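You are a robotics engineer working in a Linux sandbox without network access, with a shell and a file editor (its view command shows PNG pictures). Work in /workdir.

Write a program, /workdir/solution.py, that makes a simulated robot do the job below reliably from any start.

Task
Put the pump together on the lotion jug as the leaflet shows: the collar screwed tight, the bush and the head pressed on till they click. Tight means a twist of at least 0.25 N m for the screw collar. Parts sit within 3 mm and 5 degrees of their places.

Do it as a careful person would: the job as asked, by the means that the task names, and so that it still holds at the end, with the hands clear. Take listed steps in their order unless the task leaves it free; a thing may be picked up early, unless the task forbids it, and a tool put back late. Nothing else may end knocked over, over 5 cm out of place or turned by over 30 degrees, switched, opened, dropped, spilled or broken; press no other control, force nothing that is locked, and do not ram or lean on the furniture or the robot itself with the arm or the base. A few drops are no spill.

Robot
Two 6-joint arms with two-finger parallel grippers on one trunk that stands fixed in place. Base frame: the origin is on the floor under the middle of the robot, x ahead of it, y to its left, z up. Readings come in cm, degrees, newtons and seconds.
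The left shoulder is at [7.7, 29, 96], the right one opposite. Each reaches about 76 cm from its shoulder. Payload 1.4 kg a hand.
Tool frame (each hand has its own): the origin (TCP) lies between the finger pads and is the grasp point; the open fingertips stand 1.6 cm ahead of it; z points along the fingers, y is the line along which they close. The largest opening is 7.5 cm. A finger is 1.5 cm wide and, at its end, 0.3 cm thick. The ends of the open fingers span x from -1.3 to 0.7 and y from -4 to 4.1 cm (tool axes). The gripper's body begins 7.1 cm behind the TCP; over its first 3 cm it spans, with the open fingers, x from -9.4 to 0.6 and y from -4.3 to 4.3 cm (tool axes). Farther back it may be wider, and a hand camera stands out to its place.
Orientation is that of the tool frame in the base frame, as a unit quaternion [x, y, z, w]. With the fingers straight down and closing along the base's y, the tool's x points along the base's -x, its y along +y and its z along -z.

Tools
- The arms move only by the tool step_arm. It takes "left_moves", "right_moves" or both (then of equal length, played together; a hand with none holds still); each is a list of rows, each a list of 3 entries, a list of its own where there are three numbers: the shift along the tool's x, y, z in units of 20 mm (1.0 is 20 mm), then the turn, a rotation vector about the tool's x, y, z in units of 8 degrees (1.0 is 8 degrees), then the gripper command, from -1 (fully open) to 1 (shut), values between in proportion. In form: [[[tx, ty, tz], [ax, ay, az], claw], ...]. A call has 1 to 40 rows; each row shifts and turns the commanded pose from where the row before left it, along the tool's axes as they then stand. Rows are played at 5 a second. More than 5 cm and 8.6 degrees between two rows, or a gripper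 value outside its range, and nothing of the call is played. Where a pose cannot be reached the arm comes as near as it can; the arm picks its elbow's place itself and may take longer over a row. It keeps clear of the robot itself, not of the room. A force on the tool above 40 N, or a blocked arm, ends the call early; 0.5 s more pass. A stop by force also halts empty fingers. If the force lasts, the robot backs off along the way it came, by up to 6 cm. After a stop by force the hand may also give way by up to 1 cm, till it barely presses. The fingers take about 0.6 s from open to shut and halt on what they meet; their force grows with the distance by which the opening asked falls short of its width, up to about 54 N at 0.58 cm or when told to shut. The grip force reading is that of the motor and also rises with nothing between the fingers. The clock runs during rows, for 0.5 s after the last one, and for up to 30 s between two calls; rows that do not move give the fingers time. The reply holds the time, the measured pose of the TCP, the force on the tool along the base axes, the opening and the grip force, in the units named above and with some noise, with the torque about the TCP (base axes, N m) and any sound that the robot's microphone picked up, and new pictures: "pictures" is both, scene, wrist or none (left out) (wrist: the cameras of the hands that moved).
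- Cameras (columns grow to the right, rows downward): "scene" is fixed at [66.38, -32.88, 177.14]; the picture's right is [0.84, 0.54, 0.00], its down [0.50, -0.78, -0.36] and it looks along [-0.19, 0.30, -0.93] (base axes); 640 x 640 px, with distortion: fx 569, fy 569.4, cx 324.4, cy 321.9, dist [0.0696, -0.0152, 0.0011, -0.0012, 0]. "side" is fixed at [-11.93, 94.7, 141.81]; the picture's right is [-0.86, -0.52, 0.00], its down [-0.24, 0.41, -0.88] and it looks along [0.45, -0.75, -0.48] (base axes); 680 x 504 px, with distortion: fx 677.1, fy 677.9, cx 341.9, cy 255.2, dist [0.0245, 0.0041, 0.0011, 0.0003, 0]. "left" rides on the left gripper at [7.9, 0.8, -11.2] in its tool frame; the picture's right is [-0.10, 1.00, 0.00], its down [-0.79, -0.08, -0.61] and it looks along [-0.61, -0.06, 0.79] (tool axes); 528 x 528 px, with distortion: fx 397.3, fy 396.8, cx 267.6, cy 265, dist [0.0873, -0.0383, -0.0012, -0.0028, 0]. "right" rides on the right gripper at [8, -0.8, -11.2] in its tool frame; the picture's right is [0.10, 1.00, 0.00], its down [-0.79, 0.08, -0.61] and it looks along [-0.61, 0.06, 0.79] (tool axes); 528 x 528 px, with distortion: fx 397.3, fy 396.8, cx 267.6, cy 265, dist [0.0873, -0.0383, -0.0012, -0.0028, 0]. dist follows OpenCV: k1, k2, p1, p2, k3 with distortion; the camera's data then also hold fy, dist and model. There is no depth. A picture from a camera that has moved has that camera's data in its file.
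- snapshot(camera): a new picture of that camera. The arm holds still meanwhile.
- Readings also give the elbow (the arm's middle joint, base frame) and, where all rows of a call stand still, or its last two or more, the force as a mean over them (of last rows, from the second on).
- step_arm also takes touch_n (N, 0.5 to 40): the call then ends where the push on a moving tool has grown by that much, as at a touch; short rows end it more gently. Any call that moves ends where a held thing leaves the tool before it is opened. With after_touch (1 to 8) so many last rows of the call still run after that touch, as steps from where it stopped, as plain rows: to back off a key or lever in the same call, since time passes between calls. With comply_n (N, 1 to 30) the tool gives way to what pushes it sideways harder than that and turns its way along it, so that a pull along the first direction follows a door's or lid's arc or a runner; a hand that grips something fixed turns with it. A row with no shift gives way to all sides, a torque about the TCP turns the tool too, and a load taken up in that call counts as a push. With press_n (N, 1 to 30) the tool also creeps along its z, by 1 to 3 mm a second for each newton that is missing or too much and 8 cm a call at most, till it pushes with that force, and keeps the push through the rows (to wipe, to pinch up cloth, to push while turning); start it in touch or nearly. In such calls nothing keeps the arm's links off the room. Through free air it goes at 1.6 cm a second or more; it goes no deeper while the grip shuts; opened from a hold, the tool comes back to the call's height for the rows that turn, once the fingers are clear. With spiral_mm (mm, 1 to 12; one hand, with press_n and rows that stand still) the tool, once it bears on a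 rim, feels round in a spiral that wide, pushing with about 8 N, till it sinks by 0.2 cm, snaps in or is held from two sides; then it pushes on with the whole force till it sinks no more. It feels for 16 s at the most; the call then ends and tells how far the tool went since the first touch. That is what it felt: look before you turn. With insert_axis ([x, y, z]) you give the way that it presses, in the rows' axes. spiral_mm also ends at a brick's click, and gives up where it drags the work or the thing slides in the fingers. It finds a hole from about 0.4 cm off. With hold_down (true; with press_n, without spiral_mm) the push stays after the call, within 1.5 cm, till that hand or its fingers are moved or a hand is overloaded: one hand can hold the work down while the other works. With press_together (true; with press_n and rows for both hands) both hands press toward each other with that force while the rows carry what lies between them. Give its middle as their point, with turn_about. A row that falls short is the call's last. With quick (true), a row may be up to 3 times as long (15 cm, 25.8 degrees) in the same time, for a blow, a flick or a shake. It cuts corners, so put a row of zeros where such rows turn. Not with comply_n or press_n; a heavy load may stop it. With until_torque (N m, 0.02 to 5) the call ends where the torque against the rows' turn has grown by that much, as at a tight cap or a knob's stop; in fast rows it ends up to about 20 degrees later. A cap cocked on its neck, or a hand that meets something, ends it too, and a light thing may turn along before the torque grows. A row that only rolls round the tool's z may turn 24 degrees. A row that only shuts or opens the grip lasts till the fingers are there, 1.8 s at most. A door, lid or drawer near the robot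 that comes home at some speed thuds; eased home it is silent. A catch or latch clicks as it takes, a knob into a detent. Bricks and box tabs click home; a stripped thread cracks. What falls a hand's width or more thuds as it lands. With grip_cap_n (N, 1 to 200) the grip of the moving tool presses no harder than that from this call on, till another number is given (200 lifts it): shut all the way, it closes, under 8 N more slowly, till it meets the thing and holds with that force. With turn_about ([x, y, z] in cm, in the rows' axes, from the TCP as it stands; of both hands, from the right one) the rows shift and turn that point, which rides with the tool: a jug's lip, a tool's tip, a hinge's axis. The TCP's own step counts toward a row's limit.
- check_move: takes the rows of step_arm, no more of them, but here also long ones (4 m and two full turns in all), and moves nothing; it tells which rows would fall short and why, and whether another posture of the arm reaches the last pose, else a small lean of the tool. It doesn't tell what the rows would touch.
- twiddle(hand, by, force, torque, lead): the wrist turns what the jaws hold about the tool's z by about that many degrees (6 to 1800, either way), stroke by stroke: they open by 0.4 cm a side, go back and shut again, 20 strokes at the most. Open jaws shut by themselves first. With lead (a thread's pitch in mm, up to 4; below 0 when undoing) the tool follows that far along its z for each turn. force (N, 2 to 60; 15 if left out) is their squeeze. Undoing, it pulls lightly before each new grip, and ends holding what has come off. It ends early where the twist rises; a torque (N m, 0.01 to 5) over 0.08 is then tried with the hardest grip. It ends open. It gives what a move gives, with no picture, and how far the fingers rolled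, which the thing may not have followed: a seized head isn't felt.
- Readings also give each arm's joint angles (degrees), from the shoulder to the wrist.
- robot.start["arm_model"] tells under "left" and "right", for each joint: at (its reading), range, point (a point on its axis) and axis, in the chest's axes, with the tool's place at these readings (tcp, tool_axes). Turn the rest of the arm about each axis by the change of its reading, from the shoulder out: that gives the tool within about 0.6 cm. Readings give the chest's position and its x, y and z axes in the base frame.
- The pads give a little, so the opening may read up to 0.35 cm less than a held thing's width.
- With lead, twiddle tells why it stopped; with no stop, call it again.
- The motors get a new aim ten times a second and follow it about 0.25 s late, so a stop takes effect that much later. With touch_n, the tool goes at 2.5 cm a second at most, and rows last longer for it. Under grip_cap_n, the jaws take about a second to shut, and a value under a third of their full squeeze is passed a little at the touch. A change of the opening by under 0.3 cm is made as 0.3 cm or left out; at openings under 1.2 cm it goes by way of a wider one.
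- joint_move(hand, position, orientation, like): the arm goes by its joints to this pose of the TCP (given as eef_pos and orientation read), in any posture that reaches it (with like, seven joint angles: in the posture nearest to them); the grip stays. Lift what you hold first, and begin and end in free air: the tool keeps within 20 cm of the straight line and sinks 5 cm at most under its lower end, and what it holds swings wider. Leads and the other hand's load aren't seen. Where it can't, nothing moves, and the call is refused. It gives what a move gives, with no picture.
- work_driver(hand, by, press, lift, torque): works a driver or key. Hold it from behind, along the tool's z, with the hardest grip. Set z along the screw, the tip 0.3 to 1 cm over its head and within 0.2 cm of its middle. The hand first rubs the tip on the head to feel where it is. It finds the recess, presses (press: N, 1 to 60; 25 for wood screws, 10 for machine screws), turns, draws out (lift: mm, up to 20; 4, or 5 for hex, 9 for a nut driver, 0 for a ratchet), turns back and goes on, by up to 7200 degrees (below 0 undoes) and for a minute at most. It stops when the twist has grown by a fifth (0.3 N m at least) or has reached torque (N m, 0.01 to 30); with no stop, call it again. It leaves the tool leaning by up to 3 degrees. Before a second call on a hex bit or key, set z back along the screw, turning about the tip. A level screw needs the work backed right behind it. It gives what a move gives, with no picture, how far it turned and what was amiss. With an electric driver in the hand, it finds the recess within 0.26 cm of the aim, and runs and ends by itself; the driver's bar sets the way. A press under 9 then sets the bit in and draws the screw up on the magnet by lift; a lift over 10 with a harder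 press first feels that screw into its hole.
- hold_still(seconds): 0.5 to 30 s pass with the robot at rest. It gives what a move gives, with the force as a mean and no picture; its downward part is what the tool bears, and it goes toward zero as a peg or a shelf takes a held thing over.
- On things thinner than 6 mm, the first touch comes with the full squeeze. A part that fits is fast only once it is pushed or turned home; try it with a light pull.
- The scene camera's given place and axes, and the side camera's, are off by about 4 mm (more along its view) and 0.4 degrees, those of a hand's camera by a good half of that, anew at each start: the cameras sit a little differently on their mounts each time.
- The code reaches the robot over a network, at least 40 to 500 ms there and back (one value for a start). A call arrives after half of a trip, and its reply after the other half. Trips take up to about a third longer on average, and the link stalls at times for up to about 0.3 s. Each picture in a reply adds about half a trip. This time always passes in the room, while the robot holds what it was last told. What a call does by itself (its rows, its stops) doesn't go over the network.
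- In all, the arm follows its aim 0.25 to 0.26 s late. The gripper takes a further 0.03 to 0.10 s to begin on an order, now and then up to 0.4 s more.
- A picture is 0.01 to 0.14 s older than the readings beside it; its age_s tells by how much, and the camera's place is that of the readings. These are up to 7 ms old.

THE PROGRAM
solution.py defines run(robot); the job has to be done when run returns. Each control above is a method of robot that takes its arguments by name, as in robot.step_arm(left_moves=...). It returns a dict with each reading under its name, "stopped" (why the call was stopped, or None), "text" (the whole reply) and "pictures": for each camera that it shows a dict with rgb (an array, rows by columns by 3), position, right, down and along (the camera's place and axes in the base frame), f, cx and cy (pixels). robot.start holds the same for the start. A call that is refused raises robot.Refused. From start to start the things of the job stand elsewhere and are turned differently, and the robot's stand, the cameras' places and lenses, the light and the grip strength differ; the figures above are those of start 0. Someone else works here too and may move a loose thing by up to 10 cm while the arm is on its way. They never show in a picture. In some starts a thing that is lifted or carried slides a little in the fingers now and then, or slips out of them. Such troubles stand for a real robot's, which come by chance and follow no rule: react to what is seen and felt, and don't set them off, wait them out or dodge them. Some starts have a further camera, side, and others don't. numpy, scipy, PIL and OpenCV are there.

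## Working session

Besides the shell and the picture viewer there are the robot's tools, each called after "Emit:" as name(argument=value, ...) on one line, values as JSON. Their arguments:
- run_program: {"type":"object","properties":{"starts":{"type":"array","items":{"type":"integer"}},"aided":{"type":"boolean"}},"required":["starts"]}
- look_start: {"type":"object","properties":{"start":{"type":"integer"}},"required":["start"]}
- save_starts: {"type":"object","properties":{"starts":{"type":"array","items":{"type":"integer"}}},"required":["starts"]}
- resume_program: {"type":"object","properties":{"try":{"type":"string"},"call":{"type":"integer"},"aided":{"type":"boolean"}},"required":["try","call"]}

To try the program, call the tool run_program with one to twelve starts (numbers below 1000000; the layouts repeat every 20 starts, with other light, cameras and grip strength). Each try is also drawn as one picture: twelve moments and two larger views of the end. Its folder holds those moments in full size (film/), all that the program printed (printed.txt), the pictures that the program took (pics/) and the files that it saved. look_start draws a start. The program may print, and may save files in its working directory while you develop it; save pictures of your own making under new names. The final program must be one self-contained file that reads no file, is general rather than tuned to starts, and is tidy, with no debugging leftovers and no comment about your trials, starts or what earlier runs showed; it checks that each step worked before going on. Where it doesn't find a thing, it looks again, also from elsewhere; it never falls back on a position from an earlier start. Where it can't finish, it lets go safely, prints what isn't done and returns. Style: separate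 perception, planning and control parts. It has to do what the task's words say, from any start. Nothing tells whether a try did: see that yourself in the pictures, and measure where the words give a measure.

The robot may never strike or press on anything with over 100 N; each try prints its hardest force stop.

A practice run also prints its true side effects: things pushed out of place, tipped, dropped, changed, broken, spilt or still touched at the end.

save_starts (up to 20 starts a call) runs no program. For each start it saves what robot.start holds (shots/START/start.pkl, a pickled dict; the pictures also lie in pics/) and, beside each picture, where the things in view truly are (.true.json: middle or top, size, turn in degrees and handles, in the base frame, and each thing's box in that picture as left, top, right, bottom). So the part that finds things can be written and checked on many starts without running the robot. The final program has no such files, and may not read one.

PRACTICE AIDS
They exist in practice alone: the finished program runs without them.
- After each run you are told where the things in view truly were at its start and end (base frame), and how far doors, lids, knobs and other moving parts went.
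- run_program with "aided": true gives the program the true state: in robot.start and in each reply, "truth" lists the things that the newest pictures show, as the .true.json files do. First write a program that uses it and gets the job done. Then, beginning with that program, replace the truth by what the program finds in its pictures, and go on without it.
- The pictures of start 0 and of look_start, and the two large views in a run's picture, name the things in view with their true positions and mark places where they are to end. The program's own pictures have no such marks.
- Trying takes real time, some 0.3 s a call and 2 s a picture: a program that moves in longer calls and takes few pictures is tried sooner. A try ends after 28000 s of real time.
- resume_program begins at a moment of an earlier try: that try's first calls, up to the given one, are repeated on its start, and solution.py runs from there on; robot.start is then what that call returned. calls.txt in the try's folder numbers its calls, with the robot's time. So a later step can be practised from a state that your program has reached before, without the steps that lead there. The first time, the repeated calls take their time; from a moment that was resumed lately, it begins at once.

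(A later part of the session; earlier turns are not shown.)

```bash
cd /workdir && cat src/t_task.py
```

```text
# ======================================================================================
# The job 2: taking, carrying and fitting parts
# ======================================================================================

PECKS = ((0, 0), (0.15, 0), (-0.15, 0), (0.07, 0.13), (0.07, -0.13), (-0.08, 0.2), (-0.08, -0.2))   # along, across
PUSH_HELD, PUSH_FREE = 20, 36       # N. A part that is held is pressed less hard, since it may wrench the stem.
TIGHT = 0.48                        # N m as read, which includes the wrist's friction


def take(cell, name, transfer):
    """Brings the fingers round a loose part, looking on the way, shuts them on it and lifts it."""
    scene, arm, planned = cell.scene, cell.arms[transfer.hand], cell.scene.pose(name)

    def grasp():
        return like(name, scene.pose(name), planned) @ inv(planned) @ transfer.take.tool

    def sighted(afresh):
        view, seen = observe(cell, arm.hand)
        support = view.supports.get(name, 0)
        if afresh and support < (0.55 if shiny(name) else 0.65) and find_part(view, name, beat=support + 0.08):
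            seen[name] = True
        shift, turn = difference(name, scene.pose(name), planned)
        if seen[name] is False:
            scene.lose(name)
            raise Setback(f"the {name} is not where it was")
        if shift > 0.7 or turn > 8:
            raise Setback(f"the {name} does not lie as it seemed to")
        return bool(seen[name])

    cell.park(other(arm.hand))
    arm.go_to(backed(grasp(), APPROACH), transfer.take.opening)
    found = sighted(afresh=True)
    arm.glide(backed(grasp(), 1.8))
    if not sighted(afresh=not found) and not found:
        scene.lose(name)
        raise Setback(f"the {name} cannot be made out")
    arm.glide(grasp(), 0.2)
    sighted(afresh=False)
    if size(gap(arm.tool, grasp())[:3]) > 0.15:
        arm.glide(grasp(), 0.2)
    log("grasp error", gap(arm.tool, grasp()) * [1, 1, 1, 57, 57, 57])  #dev
    arm.shut(PARTS[name].squeeze)
    log("opening", arm.opening, transfer.hold.width)  #dev
    if not (arm.opening > 0.15 if transfer.hold.makeshift else arm.grips(transfer.hold.width)):
        raise Setback(f"the fingers did not shut on the {name}")
    scene.sounds.clear()
    scene.belief.attach(name, arm.hand)
    if transfer.hold.makeshift:
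        scene.belief.loosen(name, doubts(name, 0.3, 15))
    else:
        meant, aligned = inv(transfer.take.tool) @ planned, not (PARTS[name].wall or PARTS[name].form == "ball")
        scene.belief.loosen(name, doubts(name, 0.15, 3))
        scene.belief.constrain(arm.hand, name, lambda pose: (pose - meant)[1, 2:], (DEG if aligned else 9, 0.06))
    lift_clear(cell, arm, name)
    check_hold(cell, arm, name)


def lift_clear(cell, arm, name):
    """Lifts a held part off the table, or off the jug and all that is on it."""
    scene = cell.scene
    if scene.off_axis(name) < 4:
        rise = clear_height(scene, name) - height_over_seat(scene, name)
    else:
        rise = TABLE + 3.3 - lowest(name, scene.pose(name))
    if rise > 0.3:
        arm.glide(lifted(arm.tool, rise))


def check_hold(cell, arm, name, strict=True):
    """Sees how the part lies in the fingers now. Gives what the picture shows to be there."""
    scene = cell.scene
    scene.belief.loosen(name, scene.slack(name) / 100 + doubts(name, 0.02, 0.3))
    view, seen = observe(cell, arm.hand)
    if not arm.holding():
        raise Setback(f"the {name} has left the fingers")
    if not seen[name]:
        scene.belief.loosen(name, 2 * scene.slack(name))
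        seen[name] = view.measure(name)
    if not seen[name] and PARTS[name].form != "ball" and find_in_hand(view, name):
        raise Setback(f"the {name} has swivelled in the fingers")
    if strict and seen[name] is False:
        raise Setback(f"the {name} is not in the fingers as it was")
    return seen


def tool_for(scene, name, pose, near):
    """The pose of the tool, close to the one given, that brings the part that it holds to a pose."""
    held = scene.belief.poses[name]
    return like(name, pose, near @ held) @ inv(held)


def set_down(cell, name, transfer):
    """Lays a held part on the table. It is first looked at from a height at which it could swivel freely."""
    scene, arm, pose = cell.scene, cell.arms[transfer.hand], lifted(transfer.target.pose, transfer.leave.height)
    low = tool_for(scene, name, pose, transfer.leave.tool)
    radius = np.linalg.norm(apply(scene.belief.poses[name], SHAPES[name].corners)[:, ::2], axis=1).max()
    heights = np.linspace(max(3.0, lowest(name, pose) + radius + 1.5 - low[2, 3]), 3.0, 4)
    cell.park(other(arm.hand))
    arm.go_to(lifted(low, next((each for each in heights if arm.model.solve(lifted(low, each))[1] > 0), 3.0)))
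    check_hold(cell, arm, name, strict=False)
    arm.glide(tool_for(scene, name, lifted(pose, 1.0), arm.tool), 0.3)
    check_hold(cell, arm, name, strict=False)
    arm.lower(tool_for(scene, name, lifted(pose, 0.05), arm.tool))
    arm.open(transfer.leave.opening)
    scene.belief.attach(name, None)
    scene.belief.loosen(name, doubts(name, 0.25 + transfer.leave.height, 4))
    arm.back_off()
    observe(cell, arm.hand)


def look_from_both(cell, arm, name):
    """Sees with both hands' cameras how a held part stands over the jug."""
    sights = check_hold(cell, arm, name), observe(cell, other(arm.hand))[1]
    for things in (("jug", PARTS[name].onto), (name,)):
        if not any(seen[thing] for seen in sights for thing in things):
            raise Setback(f"the {things[0]} cannot be made out")


def line_up(cell, arm, name, height):
    """Comes down to a height over the seat, again and again, until both cameras see the part on the axis."""
    scene, bias = cell.scene, np.zeros(3)
    for attempt in range(5):
        for extra, pace in ((1.0, 0.3), (0.0, 0.2)):
            arm.glide(frame(bias) @ tool_for(scene, name, entry_pose(scene, name, height + extra), arm.tool), pace)
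        look_from_both(cell, arm, name)
        off, turn = miss(scene, name), difference(name, scene.pose(name), entry_pose(scene, name, height))[1]
        log("miss", off, "turn", turn, "height", height_over_seat(scene, name) - height)  #dev
        if size(off) < PARTS[name].play * (1 + 0.25 * attempt) and turn < 2 + 0.5 * attempt:
            return
        bias += 0.5 * np.clip(off, -0.2, 0.2) * (attempt > 0)
    raise Setback(f"the {name} does not line up")


def bring_down(cell, arm, name, height):
    """Lowers a part that is lined up. Where it lands on the rim, it is tried again a little to this side or that."""
    scene, part, start = cell.scene, PARTS[name], arm.tool
    outward, probe = spin(heading(start[:3, 3] - arm.model.chain.base)), max(height, part.safe - 0.7)

    def at(level):
        shift = apply(outward, [part.aim + np.sign(part.aim) * along, across, 0])
        return frame(shift) @ tool_for(scene, name, entry_pose(scene, name, level), start)

    def has_entered(leeway):
        return height_over_seat(scene, name) < part.safe + leeway and size(miss(scene, name)) < 0.55

    for attempt, (along, across) in enumerate(PECKS):
        if attempt:
            arm.glide(at(part.meets + 1.2), 0.3)
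            scene.jolt()
            look_from_both(cell, arm, name)
            arm.glide(at(part.meets + 0.7), 0.2)
        arm.lower(at(probe))
        log("down", attempt, miss(scene, name), height_over_seat(scene, name), "probe", probe, "lean", tilt(scene.pose(part.onto)) / DEG)  #dev
        if has_entered(0):
            break
    if has_entered(0) and name == "bush":       # it stands the piston upright as it goes down
        enter_seated(scene, part.onto)
        arm.lower(at(probe - 0.2))
    if has_entered(0) and probe > height + 0.1:
        arm.lower(at(height))
    scene.jolt()
    check_hold(cell, arm, name)
    log("down at", height_over_seat(scene, name), "for", height)  #dev
    if not has_entered(0.1):
        raise Setback(f"the {name} met something on its way down")


def put_on(cell, name, transfer):
    """Carries a held part over the jug, lines it up, lowers it and lets go."""
    scene, arm, part, leave = cell.scene, cell.arms[transfer.hand], PARTS[name], transfer.leave
    last = part.meets + 0.55 if part.safe else leave.height
    high = tool_for(scene, name, entry_pose(scene, name, max(clear_height(scene, name), last + 1.3)), leave.tool)
    low = tool_for(scene, name, lifted(seat_pose(scene, name), leave.height), leave.tool)
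    take_stations(cell, arm.hand, [high, low, backed(low, APPROACH)], mouth(scene, name))
    scene.belief.loosen(name, scene.slack(name) / 12)
    check_hold(cell, arm, name)
    observe(cell, other(arm.hand))
    line_up(cell, arm, name, last)
    if part.safe:
        bring_down(cell, arm, name, max(leave.height, part.waits - 0.15))
    if leave.height < part.waits:
        if bush_has_popped(scene):
            raise Setback("the bush has popped out of its catch")
        arm.shut(FIRMEST)
        arm.press_till_click(name, scene.pose(name)[:3, 3], height_over_seat(scene, name), PUSH_HELD)
    let_go(cell, arm, name, leave.opening)


def let_go(cell, arm, name, opening):
    """Opens the fingers over the jug, draws them back, and sees where the part has come to rest."""
    scene = cell.scene
    height = height_over_seat(scene, name)
    arm.open(opening)
    scene.lose(name)
    scene.jolt()
    arm.back_off()
    views = [observe(cell, hand)[0] for hand in HANDS]
    if not see_on_jug(scene, views, name, height, yaws=[0]):
        if name in scene.latched or PARTS[name].sunk and "thud" not in scene.sounds:
            enter_seated(scene, name)


def check_rest(scene, name):
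    """Sees to it that a part on the jug rests as it should; if not, it counts as loose again."""
    part, height = PARTS[name], height_over_seat(scene, name)
    turn = difference(name, scene.pose(name), seat_pose(scene, name))[1]
    log("rests", name, "height", height, "miss", miss(scene, name), "turn", turn)  #dev
    if part.form != "ball" and (height > part.waits + 0.45 or size(miss(scene, name)) > 0.45
                                or turn > (2.5 if part.form == "keyed" else 8)):
        scene.belief.attach(name, None)
        raise Setback(f"the {name} does not sit right")


def reach_for(scene, name, *arguments):
    hand, turn = plan_reach(scene, name, *arguments)
    if hand is None:
        raise Impasse(f"neither hand can get at the {name}")
    return hand, turn


def press_home(cell, name):
    """Presses a part down with the fingertips until it clicks. The bush is pressed through the clip, if that is on."""
    scene, spot, opening = cell.scene, np.array([0.6, 0, FINGERTIP]), PARTS[name].pressed_at
    upper = "clip" if name == "bush" and "clip" in scene.assembly() else name

    def top():
        return top_of(scene, upper)

    def over(height):
        return frame(top() + height * UP, turn) @ frame(-spot)

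    wide = opening and opening + 1.2
    hand, turn = reach_for(scene, upper, top(), spot, wide)
    arm = cell.arms[hand]
    take_stations(cell, hand, [backed(over(0.4), APPROACH), over(0)], top(), wide)
    for back, pace in ((1.2, 0.5), (0.0, 0.2)):
        observe(cell, hand)
        arm.glide(backed(over(0.4), back), pace)
    for each in HANDS:
        observe(cell, each)
    log("press error", gap(arm.tool, over(0.4))[:3])  #dev
    if size(gap(arm.tool, over(0.4))[:2]) > 0.12:
        arm.glide(over(0.3), 0.2)
    arm.open(opening)
    start = arm.tool
    arm.press_till_click(name, top(), apply(start, spot)[2] - top()[2] + PARTS[name].waits, PUSH_FREE)
    arm.glide(lifted(start, 0.5), 0.3)
    arm.open(wide)
    scene.jolt()
    scene.belief.loosen(name, doubts(name, (0, 0, PARTS[name].waits), 1.5))
    arm.back_off()
    for each in HANDS:
        observe(cell, each)
    log("pressed", scene.sounds, height_over_seat(scene, name))  #dev
    if name not in scene.latched:
        raise Setback(f"the {name} has not clicked")


def screw_tight(cell, name):
    """Screws the collar down stroke by stroke, and then pulls it tight."""
    scene, spot, stroke, width = cell.scene, np.array([0, 0, 0.6]), 80 * DEG, PARTS[name].grips[0][1]

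    def middle():
        return scene.pose(name)[:3, 3]

    def grip():
        return frame(middle() + 0.3 * UP, turn) @ frame(-spot)

    def turned(tool, angle):
        return frame(middle()) @ spin(angle) @ frame(-middle()) @ tool

    def arc(angle, drop=0.0):
        shares = np.linspace(0, 1, int(abs(angle) / (3 * DEG)) + 2)[1:]
        return [lifted(turned(arm.tool, angle * share), -drop * share) for share in shares]

    def holds_fast():
        return any(arm.twist(arc(-degrees * DEG)) > TIGHT for degrees in np.arange(1.5, 8, 0.75))

    hand, turn = reach_for(scene, name, middle() - 0.4 * UP, spot, width + 1.6, stroke)
    arm, jams = cell.arms[hand], 0
    swept = [turned(grip(), -stroke * share) for share in (0, 0.5, 1)]
    take_stations(cell, hand, [backed(grip(), APPROACH), *swept], middle(), width + 1.6)
    observe(cell, hand)
    for _ in range(20):
        arm.glide(grip(), 0.3)
        for each in HANDS:
            observe(cell, each)
        height = height_over_seat(scene, name)
        if size(gap(arm.tool, grip())[:3]) > 0.15:
            arm.glide(grip(), 0.2)
        arm.shut(FIRMEST)
        if not arm.grips(width):
            raise Setback(f"the fingers did not shut on the {name}")
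        stopped = arm.trace(arc(-stroke, 0.16), until_torque=0.3)["stopped"]
        log("stroke", height, bool(stopped), "tilt", tilt(scene.pose(name)) / DEG)  #dev
        tight = stopped and height < 0.3 and holds_fast()
        if stopped and height >= 0.3:
            jams += 1
            arm.trace(arc(turn_onto(UP, arm.tool[:3, 1], turn[:, 1]) + 20 * DEG * (jams > 1)), until_torque=0.6)
        if stopped:
            arm.relax()
        arm.open(width + 1.6)
        scene.jolt()
        scene.belief.loosen(name, doubts(name, 0.08, 0.5))
        if tight or jams > 3:
            break
        arm.follow(arm.waypoints(arc(turn_onto(UP, arm.tool[:3, 1], turn[:, 1]))))
    arm.back_off(APPROACH + 1)
    if not tight:
        raise Setback(f"the {name} does not come tight")


# ======================================================================================
# The job 3: the steps in their order, and what to do when one fails
# ======================================================================================

def recover(cell):
    """After a setback: notes what has left the fingers, and draws the hands back from what they were at."""
    scene = cell.scene
    for arm in cell.arms.values():
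        with suppress(Setback):
            arm.relax()
            name = scene.held_by(arm.hand)
            if name and arm.holding() and name not in scene.latched:
                lift_clear(cell, arm, name)
                continue
            if name:
                scene.lose(name)
            if arm.claw == 1.0:
                arm.open(min(arm.opening + 1.2, WIDEST))
            if Room(scene, arm.hand).clearance(arm.tool, arm.opening) < 2.0 or name:
                arm.back_off()


def finish(cell, name):
    """Makes fast a part that rests on the jug. One that has clicked is never pulled off again."""
    if name not in cell.scene.latched:
        check_rest(cell.scene, name)
        if PARTS[name].pressed_at is not None:
            press_home(cell, name)
        elif name == "collar":
            screw_tight(cell, name)


def move_part(cell, name, transfer):
    """Carries out the next piece of a transfer, and remembers where it went wrong if it does."""
    log(name, describe(transfer))  #dev
    loose = cell.scene.is_loose(name)
    if transfer.hand is None and loose:     # it may have been seen wrongly
        cell.scene.lose(name)
        raise Setback(f"there is no way to take the {name} as it seems to lie")
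    if transfer.hand is None:
        raise Impasse(f"there is no way to fit the {name} or to lay it down")
    try:
        (take if loose else put_on if isinstance(transfer.target, OnJug) else set_down)(cell, name, transfer)
    except Setback:
        cell.scene.mishaps.append((transfer.hand, (transfer.take if loose else transfer.leave).tool))
        raise


def bush_has_popped(scene):
    return "bush" in scene.assembly() and "bush" not in scene.latched


def mend_catch(cell, name):
    """Takes a step toward pressing the bush home again, for which the hands have to be empty."""
    scene = cell.scene
    if "head" in scene.assembly():      # lifting it off would draw the piston out with it
        raise Impasse("the bush has popped out of its catch under the head")
    if scene.belief.parents[name] in HANDS:
        move_part(cell, name, plan_move(scene, name, direct=False))
    else:
        press_home(cell, "bush")


def fit_part(cell, name):
    """Takes a part from wherever it is to its place, one step at a time."""
    scene, patience, relays = cell.scene, 3, 0
    scene.mishaps.clear()
    for _ in range(30):
        try:
            if not scene.knows(name):
                search(cell, name)
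            elif name != "bush" and bush_has_popped(scene):
                mend_catch(cell, name)
            elif name in scene.assembly():
                finish(cell, name)
                if not bush_has_popped(scene):
                    return
            else:
                loose = scene.is_loose(name)
                transfer = plan_move(scene, name, loose or patience > 0 or PARTS[name].form == "ball", relays)
                patience = 3 * bool(transfer.hand and not transfer.hold.makeshift) if loose else patience - 1
                move_part(cell, name, transfer)
                relays += scene.is_loose(name)
        except Setback as setback:
            print(f"{name}: {setback}")
            log("SETBACK", name, setback)  #dev
            recover(cell)
    raise Impasse(f"the {name} would not go into place")


def stand_down(cell):
    """Lays down what is held, and takes both hands away."""
    recover(cell)
    for hand in HANDS:
        with suppress(Setback):
            if name := cell.scene.held_by(hand):
                transfer = plan_move(cell.scene, name, direct=False)
                if transfer.hand:
                    set_down(cell, name, transfer)
    for hand in HANDS:
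        with suppress(Setback):
            cell.park(hand)


def run(robot):
    cell, left_to_do = Cell(robot), list(PARTS)
    try:
        survey(cell)
        for name in PARTS:
            fit_part(cell, name)
            left_to_do.remove(name)
    except Exception as trouble:        # whatever it is, the hands have to end empty and clear
        print(f"Giving up: {trouble}.")
    stand_down(cell)
    print("Not fitted: " + ", ".join(left_to_do) if left_to_do else "The pump is together.")
```

```bash
cd /workdir && cat src/g_finder.py && cat dev/rp.py && cat /tmp/t3.py /tmp/t1.py dev/gaps.py
```

```text
# ======================================================================================
# Perception 4: finding things whose place is not known
# ======================================================================================

def line_score(relief, pixels, normals, weights, blur):
    """How well outlines (rows of pixels) lie on the picture's lines, from 0 to 1."""
    nearness = relief.near_line(blur)
    spots = np.clip(pixels + 0.5, 0, np.array(nearness.shape[:0:-1]) - 1).astype(np.int32)
    return nearness[direction_bin(normals), spots[..., 1], spots[..., 0]] @ (weights / weights.sum() / 255)


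def find_furniture(view, name, height, xs, ys):
    """Searches a range of the table for a thing that stands about square to the robot."""
    back, ranked = inv(view.pose), []
    middle = np.array([np.mean(xs), np.mean(ys), TABLE + height])
    shifts = table_grid(xs, ys, 0.7, height).reshape(-1, 3) - middle
    for yaw in np.arange(-21, 22, 3) * DEG:
        pose = back @ frame(middle) @ spin(yaw)
        outline = Outline(view.picture, SHAPES[name], pose, most=120)
        if len(outline) > 20:
            pixels = view.picture.project(apply(pose, outline.points) + (shifts @ back[:3, :3].T)[:, None])
            scores = line_score(view.picture.edges, pixels, outline.seen_at(pose)[1], outline.weights, 2)
            ranked += [(-scores[k], *(middle + shifts[k]), yaw) for k in np.argsort(-scores)[:8]]
    found = []
    for _, *place, yaw in distinct(np.array(sorted(ranked)), [0, 1, 1, 0, 12], 1.5, 4):
        guess = back @ frame(place) @ spin(yaw)
        doubt = restated(spread((0.6, 0.6, 0.02), (0.02, 0.02, 2.5)), guess) + spread((0, 0, 0.6), 0)
        fit = view.fit(name, guess, doubt)
        if (fit.support > 0.5 and fit.share_seen > 0.3
                and (name not in PAINTED or view.colour_shares(name, fit.pose)[0] > 0.4)):
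            found.append((fit, frame(place) @ spin(yaw)))
    if found:
        fit, pose = max(found, key=lambda each: each[0].support)
        view.belief.put(name, pose, spread((3, 3, 0.01), (0.01, 0.01, 5)))
        view.take_in(name, fit)
    return bool(found)


def find_workplace(view):
    """Finds the jug, then its holder, the leaflet and the boards, unless they still stand where they stood."""
    scene = view.scene

    def unknown(name):
        return not scene.knows(name) or view.measure(name) is False

    if unknown("jug") and not find_furniture(view, "jug", NECK_HEIGHT, (30, 62), (-22, 22)) and not scene.knows("jug"):
        return False
    x, y = scene.pose("jug")[:2, 3]
    for name, height, xs, ys in (("holder", 0, (-1.5, 1.5), (-1.5, 1.5)), ("leaflet", 0, (27, 45), (-18, 18)),
                                 ("left board", BOARD_THICKNESS, (-14, 16), (16, 44)),
                                 ("right board", BOARD_THICKNESS, (-14, 16), (-44, -16))):
        if unknown(name):
            find_furniture(view, name, height, np.add(xs, x), np.add(ys, y))
    return all(map(scene.knows, FURNITURE))


def likely_spots(view, name):
    """Points just over the table where the picture has a patch of a part's colour, the most promising first."""
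    cell, radius = 0.3, min(SHAPES[name].radius, 3.0)
    grid = table_grid((view.scene.front_edge(), 90), (-62, 62), cell, 1.5)
    free = view.sees(grid[::2, ::2], [name])[1].astype(np.uint8)
    free = cv2.erode(free, np.ones((2, 2))).repeat(2, 0).repeat(2, 1)[:grid.shape[0], :grid.shape[1]]
    likeness = view.likeness(name, view.picture.project(apply(inv(view.pose), grid)))
    score = (cv2.GaussianBlur(likeness * free, (0, 0), 0.55 * radius / cell)
             - 1.3 * cv2.GaussianBlur(likeness, (0, 0), 1.8 * radius / cell))
    peaks = (score > 0.03) & (score == cv2.dilate(score, np.ones((7, 7))))
    return list(distinct(grid[peaks][np.argsort(-score[peaks])], 1, radius + 0.5, 6 if radius < 1.5 else 3))


def resting_poses(name):
    """The ways in which a part can lie on a level surface, with its middle over the origin."""
    part = PARTS[name]
    for down in part.rests:
        pose = frame(R=rot_between(down, -UP)) @ frame(-part.shape.centre)
        pose[2, 3] -= apply(pose, part.shape.corners)[:, 2].min()
        alike = part.form == "ball" or part.form == "round" and down in (UPRIGHT, UPSIDE_DOWN)
        for yaw in np.linspace(0, 2 * np.pi, 1 if alike else 12 + int(3 * part.shape.radius), endpoint=False):
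            yield spin(yaw) @ pose


def guesses_at(view, name, spot):
    """Resting poses near a spot, each with how well it suits the picture's colours and lines."""
    shape, picture, back, eye = SHAPES[name], view.picture, inv(view.pose), view.pose[:3, 3]
    reach, floor = 0.5 * shape.radius + 0.2, float(view.scene.support(spot))
    shifts = np.array([(x, y, 0) for x, y in product(np.linspace(-reach, reach, 11), repeat=2)])
    moves = (shifts @ back[:3, :3].T)[:, None]
    blur = 2 if reach / 5 * picture.focal[0] / size(spot - eye) < 3 else 4
    for rest in resting_poses(name):
        middle = eye + (spot - eye) * (floor + apply(rest, shape.centre)[2] - eye[2]) / (spot[2] - eye[2])
        pose = frame([*middle[:2], floor]) @ rest
        regions = [points[::len(points) // 50 + 1] for points in silhouette(shape, back @ pose)]
        if not all(map(len, regions)):
            continue
        inside, around = (view.likeness(name, picture.project(points + moves)).mean(1) for points in regions)
        if (inside - around).max() > 0.15 and len(outline := Outline(picture, shape, back @ pose, most=70)) > 10:
            pixels = picture.project(apply(back @ pose, outline.points) + moves)
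            lines = line_score(view.relief(name), pixels, outline.seen_at(back @ pose)[1], outline.weights, blur)
            score = lines + inside - around
            yield score.max(), frame(shifts[score.argmax()]) @ pose


def ways_to_lie(view, name, pose):
    """A guessed pose moved along the line of sight onto what is under it, level or propped up, with its doubts."""
    points, sight = apply(pose, SHAPES[name].skin[:, 0]), view.pose[:3, 3] - pose[:3, 3]
    floors = np.unique(view.scene.support(points, fixtures=True))

    def resting_at(floor):
        return frame(sight / sight[2] * (floor - points[:, 2].min())) @ pose

    for floor in floors[:3]:
        yield resting_at(floor), level_doubts(name, pose, 0.4, 8), 0.06
    if not view.scene.lies_level(name, pose) or PARTS[name].form == "keyed" and tilt(pose) > 0.01:
        yield resting_at(floors[0] + 0.3), doubts(name, 0.4, 8, rolled=True), 0.0


def as_before(scene, name, pose):
    """The clip looks the same upside down. Where it has fallen over, it is taken to have turned as little as can be."""
    before = scene.last_pose(name)
    turned = name == "clip" and before is not None and tilt(pose) > 45 * DEG and pose[:3, 2] @ before[:3, 2] < 0
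    return pose @ FLIP if turned else pose


def sightings(view, name):
    """The fits of a loose part that a picture bears out, each with its worth, its guess and that guess's doubts."""
    spots = [spot for spot in likely_spots(view, name) if size(spot - view.pose[:3, 3]) < FARTHEST]
    guesses = sorted((guess for spot in spots for guess in guesses_at(view, name, spot)), key=lambda guess: -guess[0])
    for pose, slack, bonus in [way for score, pose in guesses[:6] if score > 0.8 * guesses[0][0]
                               for way in ways_to_lie(view, name, as_before(view.scene, name, pose))]:
        guess = inv(view.pose) @ pose
        covariance = restated(slack + doubts(name, 0.15, 0.7), guess)
        fit = view.fit(name, guess, covariance)
        if fit.support < 0.35:
            continue
        fit = view.fit(name, fit.pose, covariance / 4)
        inside, around = view.colour_shares(name, fit.pose)
        strain = gap(guess, fit.pose) @ np.linalg.pinv(covariance) @ gap(guess, fit.pose)
        points = apply(view.pose @ fit.pose, SHAPES[name].skin[:, 0])
        sunk = np.mean(view.scene.support(points, fixtures=True) > points[:, 2] + 0.3)
        if (fit.support > (0.45 if shiny(name) else 0.62) and inside > max(0.3, (3.5 if shiny(name) else 1.8) * around)
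                and strain < 18 and fit.count > 14 and fit.share_seen > 0.7 and fit.share_framed > 0.85
                and not view.scene.runs_into_larger(name, points)):
            yield fit.support + 0.7 * (inside - around) - 0.004 * strain - sunk + bonus, fit, pose, slack


def find_part(view, name, beat=0.0):
    """Searches a picture for a loose part, and enters it in the scene if a fit beats the support given."""
    better = [sighting for sighting in sightings(view, name) if sighting[1].support > beat]
    _, fit, pose, slack = max(better, key=lambda sighting: sighting[0], default=[None] * 4)
    if fit is not None:
        view.belief.put(name, pose, slack + level_doubts(name, pose, 2.0, 30))
        view.take_in(name, fit)
        view.measure(name)
    return fit is not None


def find_in_hand(view, name):
    """Searches for a held part that has swivelled between the pads, and enters it as it hangs now."""
    belief, pivot, slack = view.belief, frame([0, 0, 0.8]), view.scene.slack(name)
    tool = belief.between(view.camera, view.source)[0]
    guesses = [tool @ pivot @ spin(angle * DEG, (0, 1, 0)) @ inv(pivot) @ belief.poses[name]
               for angle in range(-120, 121, 15)]
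    fits = [view.fit(name, guess, restated(slack, guess)) for guess in guesses]
    fits = [fit for fit in fits if fit.count > 60 and view.bears_out(name, fit)]
    fit = max(fits, key=lambda fit: fit.support, default=None)
    if fit is None or fit.support < (0.45 if shiny(name) else 0.58):
        return False
    belief.put(name, inv(tool) @ fit.pose, slack, view.source)
    view.take_in(name, fit)
    return True


def shows_at(view, name, point):
    """Whether a small part's colour shows in a level opening of its own size."""
    disc = SHAPES[name].skin[:, 0] * [0.8, 0.8, 0]
    pixels, seen = view.sees(point + disc + 0.05 * UP, [name])
    log("  shows", name, seen.mean(), view.likeness(name, pixels).mean())  #dev
    return seen.mean() > 0.5 and view.likeness(name, pixels[seen]).mean() > 0.12


def find_on_jug(views, name, poses):
    """Enters a part as resting on the jug, at the one of the poses that the pictures best bear out, if any."""
    belief, slack = views[0].belief, doubts(name, (0.15, 0.15, 0.25), (3, 3, 8), rolled=True)

    def worth(view, pose):
        guess = inv(view.pose) @ pose
        fit = view.fit(name, guess, restated(slack, guess))
        return min(fit.count / 80, 1) * (fit.support - 0.4 if view.bears_out(name, fit) else -0.15)

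    scores = [sum(worth(view, pose) for view in views) for pose in poses]
    if max(scores) > 0.04:
        belief.put(name, inv(belief.pose("jug")) @ poses[np.argmax(scores)], slack, "jug")
        for view in views:
            view.measure(name)
    return max(scores) > 0.04
# offline replay of a run's replies from a checkpoint: cell=replay(run,ck,name,until)
exec(open('/workdir/dev/ckl.py').read())
import re,ast,glob,json
class Stop(BaseException): pass
class Tape:
    Refused=type('R',(Exception,),{});start={}
    def __init__(s,run,until):
        s.lines={int(re.match(r'\[(\d+)\]',l)[1]):l for l in open(f'/workdir/runs/{run}/replies.txt',errors='replace') if l.startswith('[')}
        s.pics=[p for p in sorted(glob.glob(f'/workdir/runs/{run}/pics/*.png'),key=lambda p:int(os.path.basename(p).split('_')[0])) if '/000_' not in p];s.until=until
    def step_arm(s,**k):
        n=Dev.calls+1
        if n>s.until or n not in s.lines: raise Stop(n)
        l=s.lines[n];l=l[l.index('}')+2:];r={'text':l,'stopped':None}
        for f in l.split(' | '):
            a,_,b=f.partition(': ')
            try: r[a]=ast.literal_eval(b.strip())
            except Exception:
                if a=='heard': r[a]=b.strip()
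                elif a.startswith('stopped'): r['stopped']=f
        return r
    def snapshot(s,camera):
        n=Dev.calls+1
        if n>s.until or n in s.lines: raise Stop(n)
        p=s.pics[n-1-sum(c<n for c in s.lines)];assert camera in p,(n,camera,p)
        return {'pictures':{camera:dict(json.load(open(p[:-3]+'json')),rgb=cv2.imread(p)[:,:,::-1])}}
def replay(run,ck,name,until):
    os.makedirs('/tmp/w',exist_ok=True);os.chdir('/tmp/w');cell=restore(Tape(run,until),f'/workdir/runs/{run}/ck/{ck}.pkl')
    try: fit_part(cell,name)
    except (Stop,Impasse) as e: print('replay ends',repr(e))
    return cell
exec(open('/workdir/dev/ckl.py').read())
import re
for run,name,ck in (('045_start354','head',447),('045_start342','head',None),('044_start334','head',None),('045_start351','clip',445),('045_start351','clip',485),('039_start291','clip',436),('045_start348','head',None)):
    L=open(f'/workdir/runs/{run}/log.txt').read()
    ck=ck or int(re.findall(r'CHECKPOINT before take %s (\d+)'%name,L)[0])
    s=ckpt(run,ck).scene;s.mishaps.clear()
    for i in range(4):
        t0=time.time();t=plan_move(s,name,relays=i);print(run,name,describe(t),t.hand and t.hold.makeshift,'%.1fs'%(time.time()-t0))
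        if not isinstance(t.target,OnTable): break
        s.belief.put(name,t.target.pose,doubts(name,.1,1));print('    ->',t.target.pose[:3,3],'tilt %.0f'%(tilt(t.target.pose)/DEG))
exec(open('/workdir/dev/ckl.py').read())
for run,ck in (('045_start351',426),('044_start331',418),('039_start291',417)):
    s=ckpt(run,ck).scene
    P=s.pose('clip');print(run,P[:3,3],'support',s.support(P[:3,3]),'lowest',lowest('clip',P),'board edge',apply(inv(s.pose('right board')),P[:3,3]))
    hs=makeshift_holds('clip',P);site=OnTable(s,'right',"clip",P,hs)
    rows=[]
    for i in np.where(np.isfinite(site.costs))[0]:
        r=site.costs[i];site.rate(i);st=site.stances[i];loc=inv(st.tool)@P
        rows.append((st.cost+hs[i].cost,r,st.cost-r,hs[i].cost,hs[i].width,heading(np.cross(st.tool[:3,1],UP))/DEG,np.arccos(-st.tool[2,2])/DEG,*loc[:3,3],site.room.clearance(st.tool,st.opening,enough=1)))
    print(np.array(sorted(rows))[:8].round(2))
    t0=time.time();t=plan_move(s,'clip');print(describe(t),t.hold.makeshift,(inv(t.take.tool)@P)[:3,3],time.time()-t0)
# planner coverage: parts in random resting poses at random places; prints the cases without a plan
exec(open('/workdir/dev/ckl.py').read())
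import re
names=[n.replace('_',' ') for n in sys.argv[3:]] or list(PARTS);rng=np.random.default_rng(int(sys.argv[1]));N=int(sys.argv[2])
runs=sorted(os.path.basename(p) for p in glob.glob('/workdir/runs/03[49]_*') if 'END DONE' in open(p+'/log.txt').read())
for name in names:
    out=[]
    for i in range(N):
        run=runs[rng.integers(len(runs))];prev=(['survey']+list(PARTS))[list(PARTS).index(name)]
        ck=int(re.findall(r'CHECKPOINT %s (\d+)'%prev,open(f'/workdir/runs/{run}/log.txt').read())[0])
        s=ckpt(run,ck).scene;s.mishaps.clear();home=s.pose(name);rests=list(resting_poses(name))
        if name!='gasket' and rng.random()<.5: rests=[spin(rng.uniform(0,6.3))@r for r in rests if angle_between(r[2,:3],home[2,:3])<.5] or rests
        for _ in range(200):
            a=rng.uniform(0,2*np.pi);spot=home[:3,3]+rng.uniform(4,10)*np.array([np.cos(a),np.sin(a),0]);spot[2]=s.support(spot)
            pose=frame(spot)@spin(rng.uniform(0,6.3))@rests[rng.integers(len(rests))]
            if s.lies_level(name,pose) and spot[0]>s.front_edge()+4: break
        s.belief.put(name,pose,doubts(name,.1,1));t0=time.time();t=plan_move(s,name)
        line='%s %s at %s down %s jug %s: %s%s take %.1f %.0fs'%(name,run,pose[:2,3].round(),-pose[2,:3].round(1),s.pose('jug')[:2,3].round(),describe(t),' MAKESHIFT' if t.hand and t.hold.makeshift else '',t.take.cost if t.hand else 0,time.time()-t0)
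        out.append(t.cost)
        if t.cost>(16 if name=='gasket' else 11) or t.hold.makeshift: print(line,flush=True)
    print(name,'costs',np.sort(out).round(1),flush=True)
```

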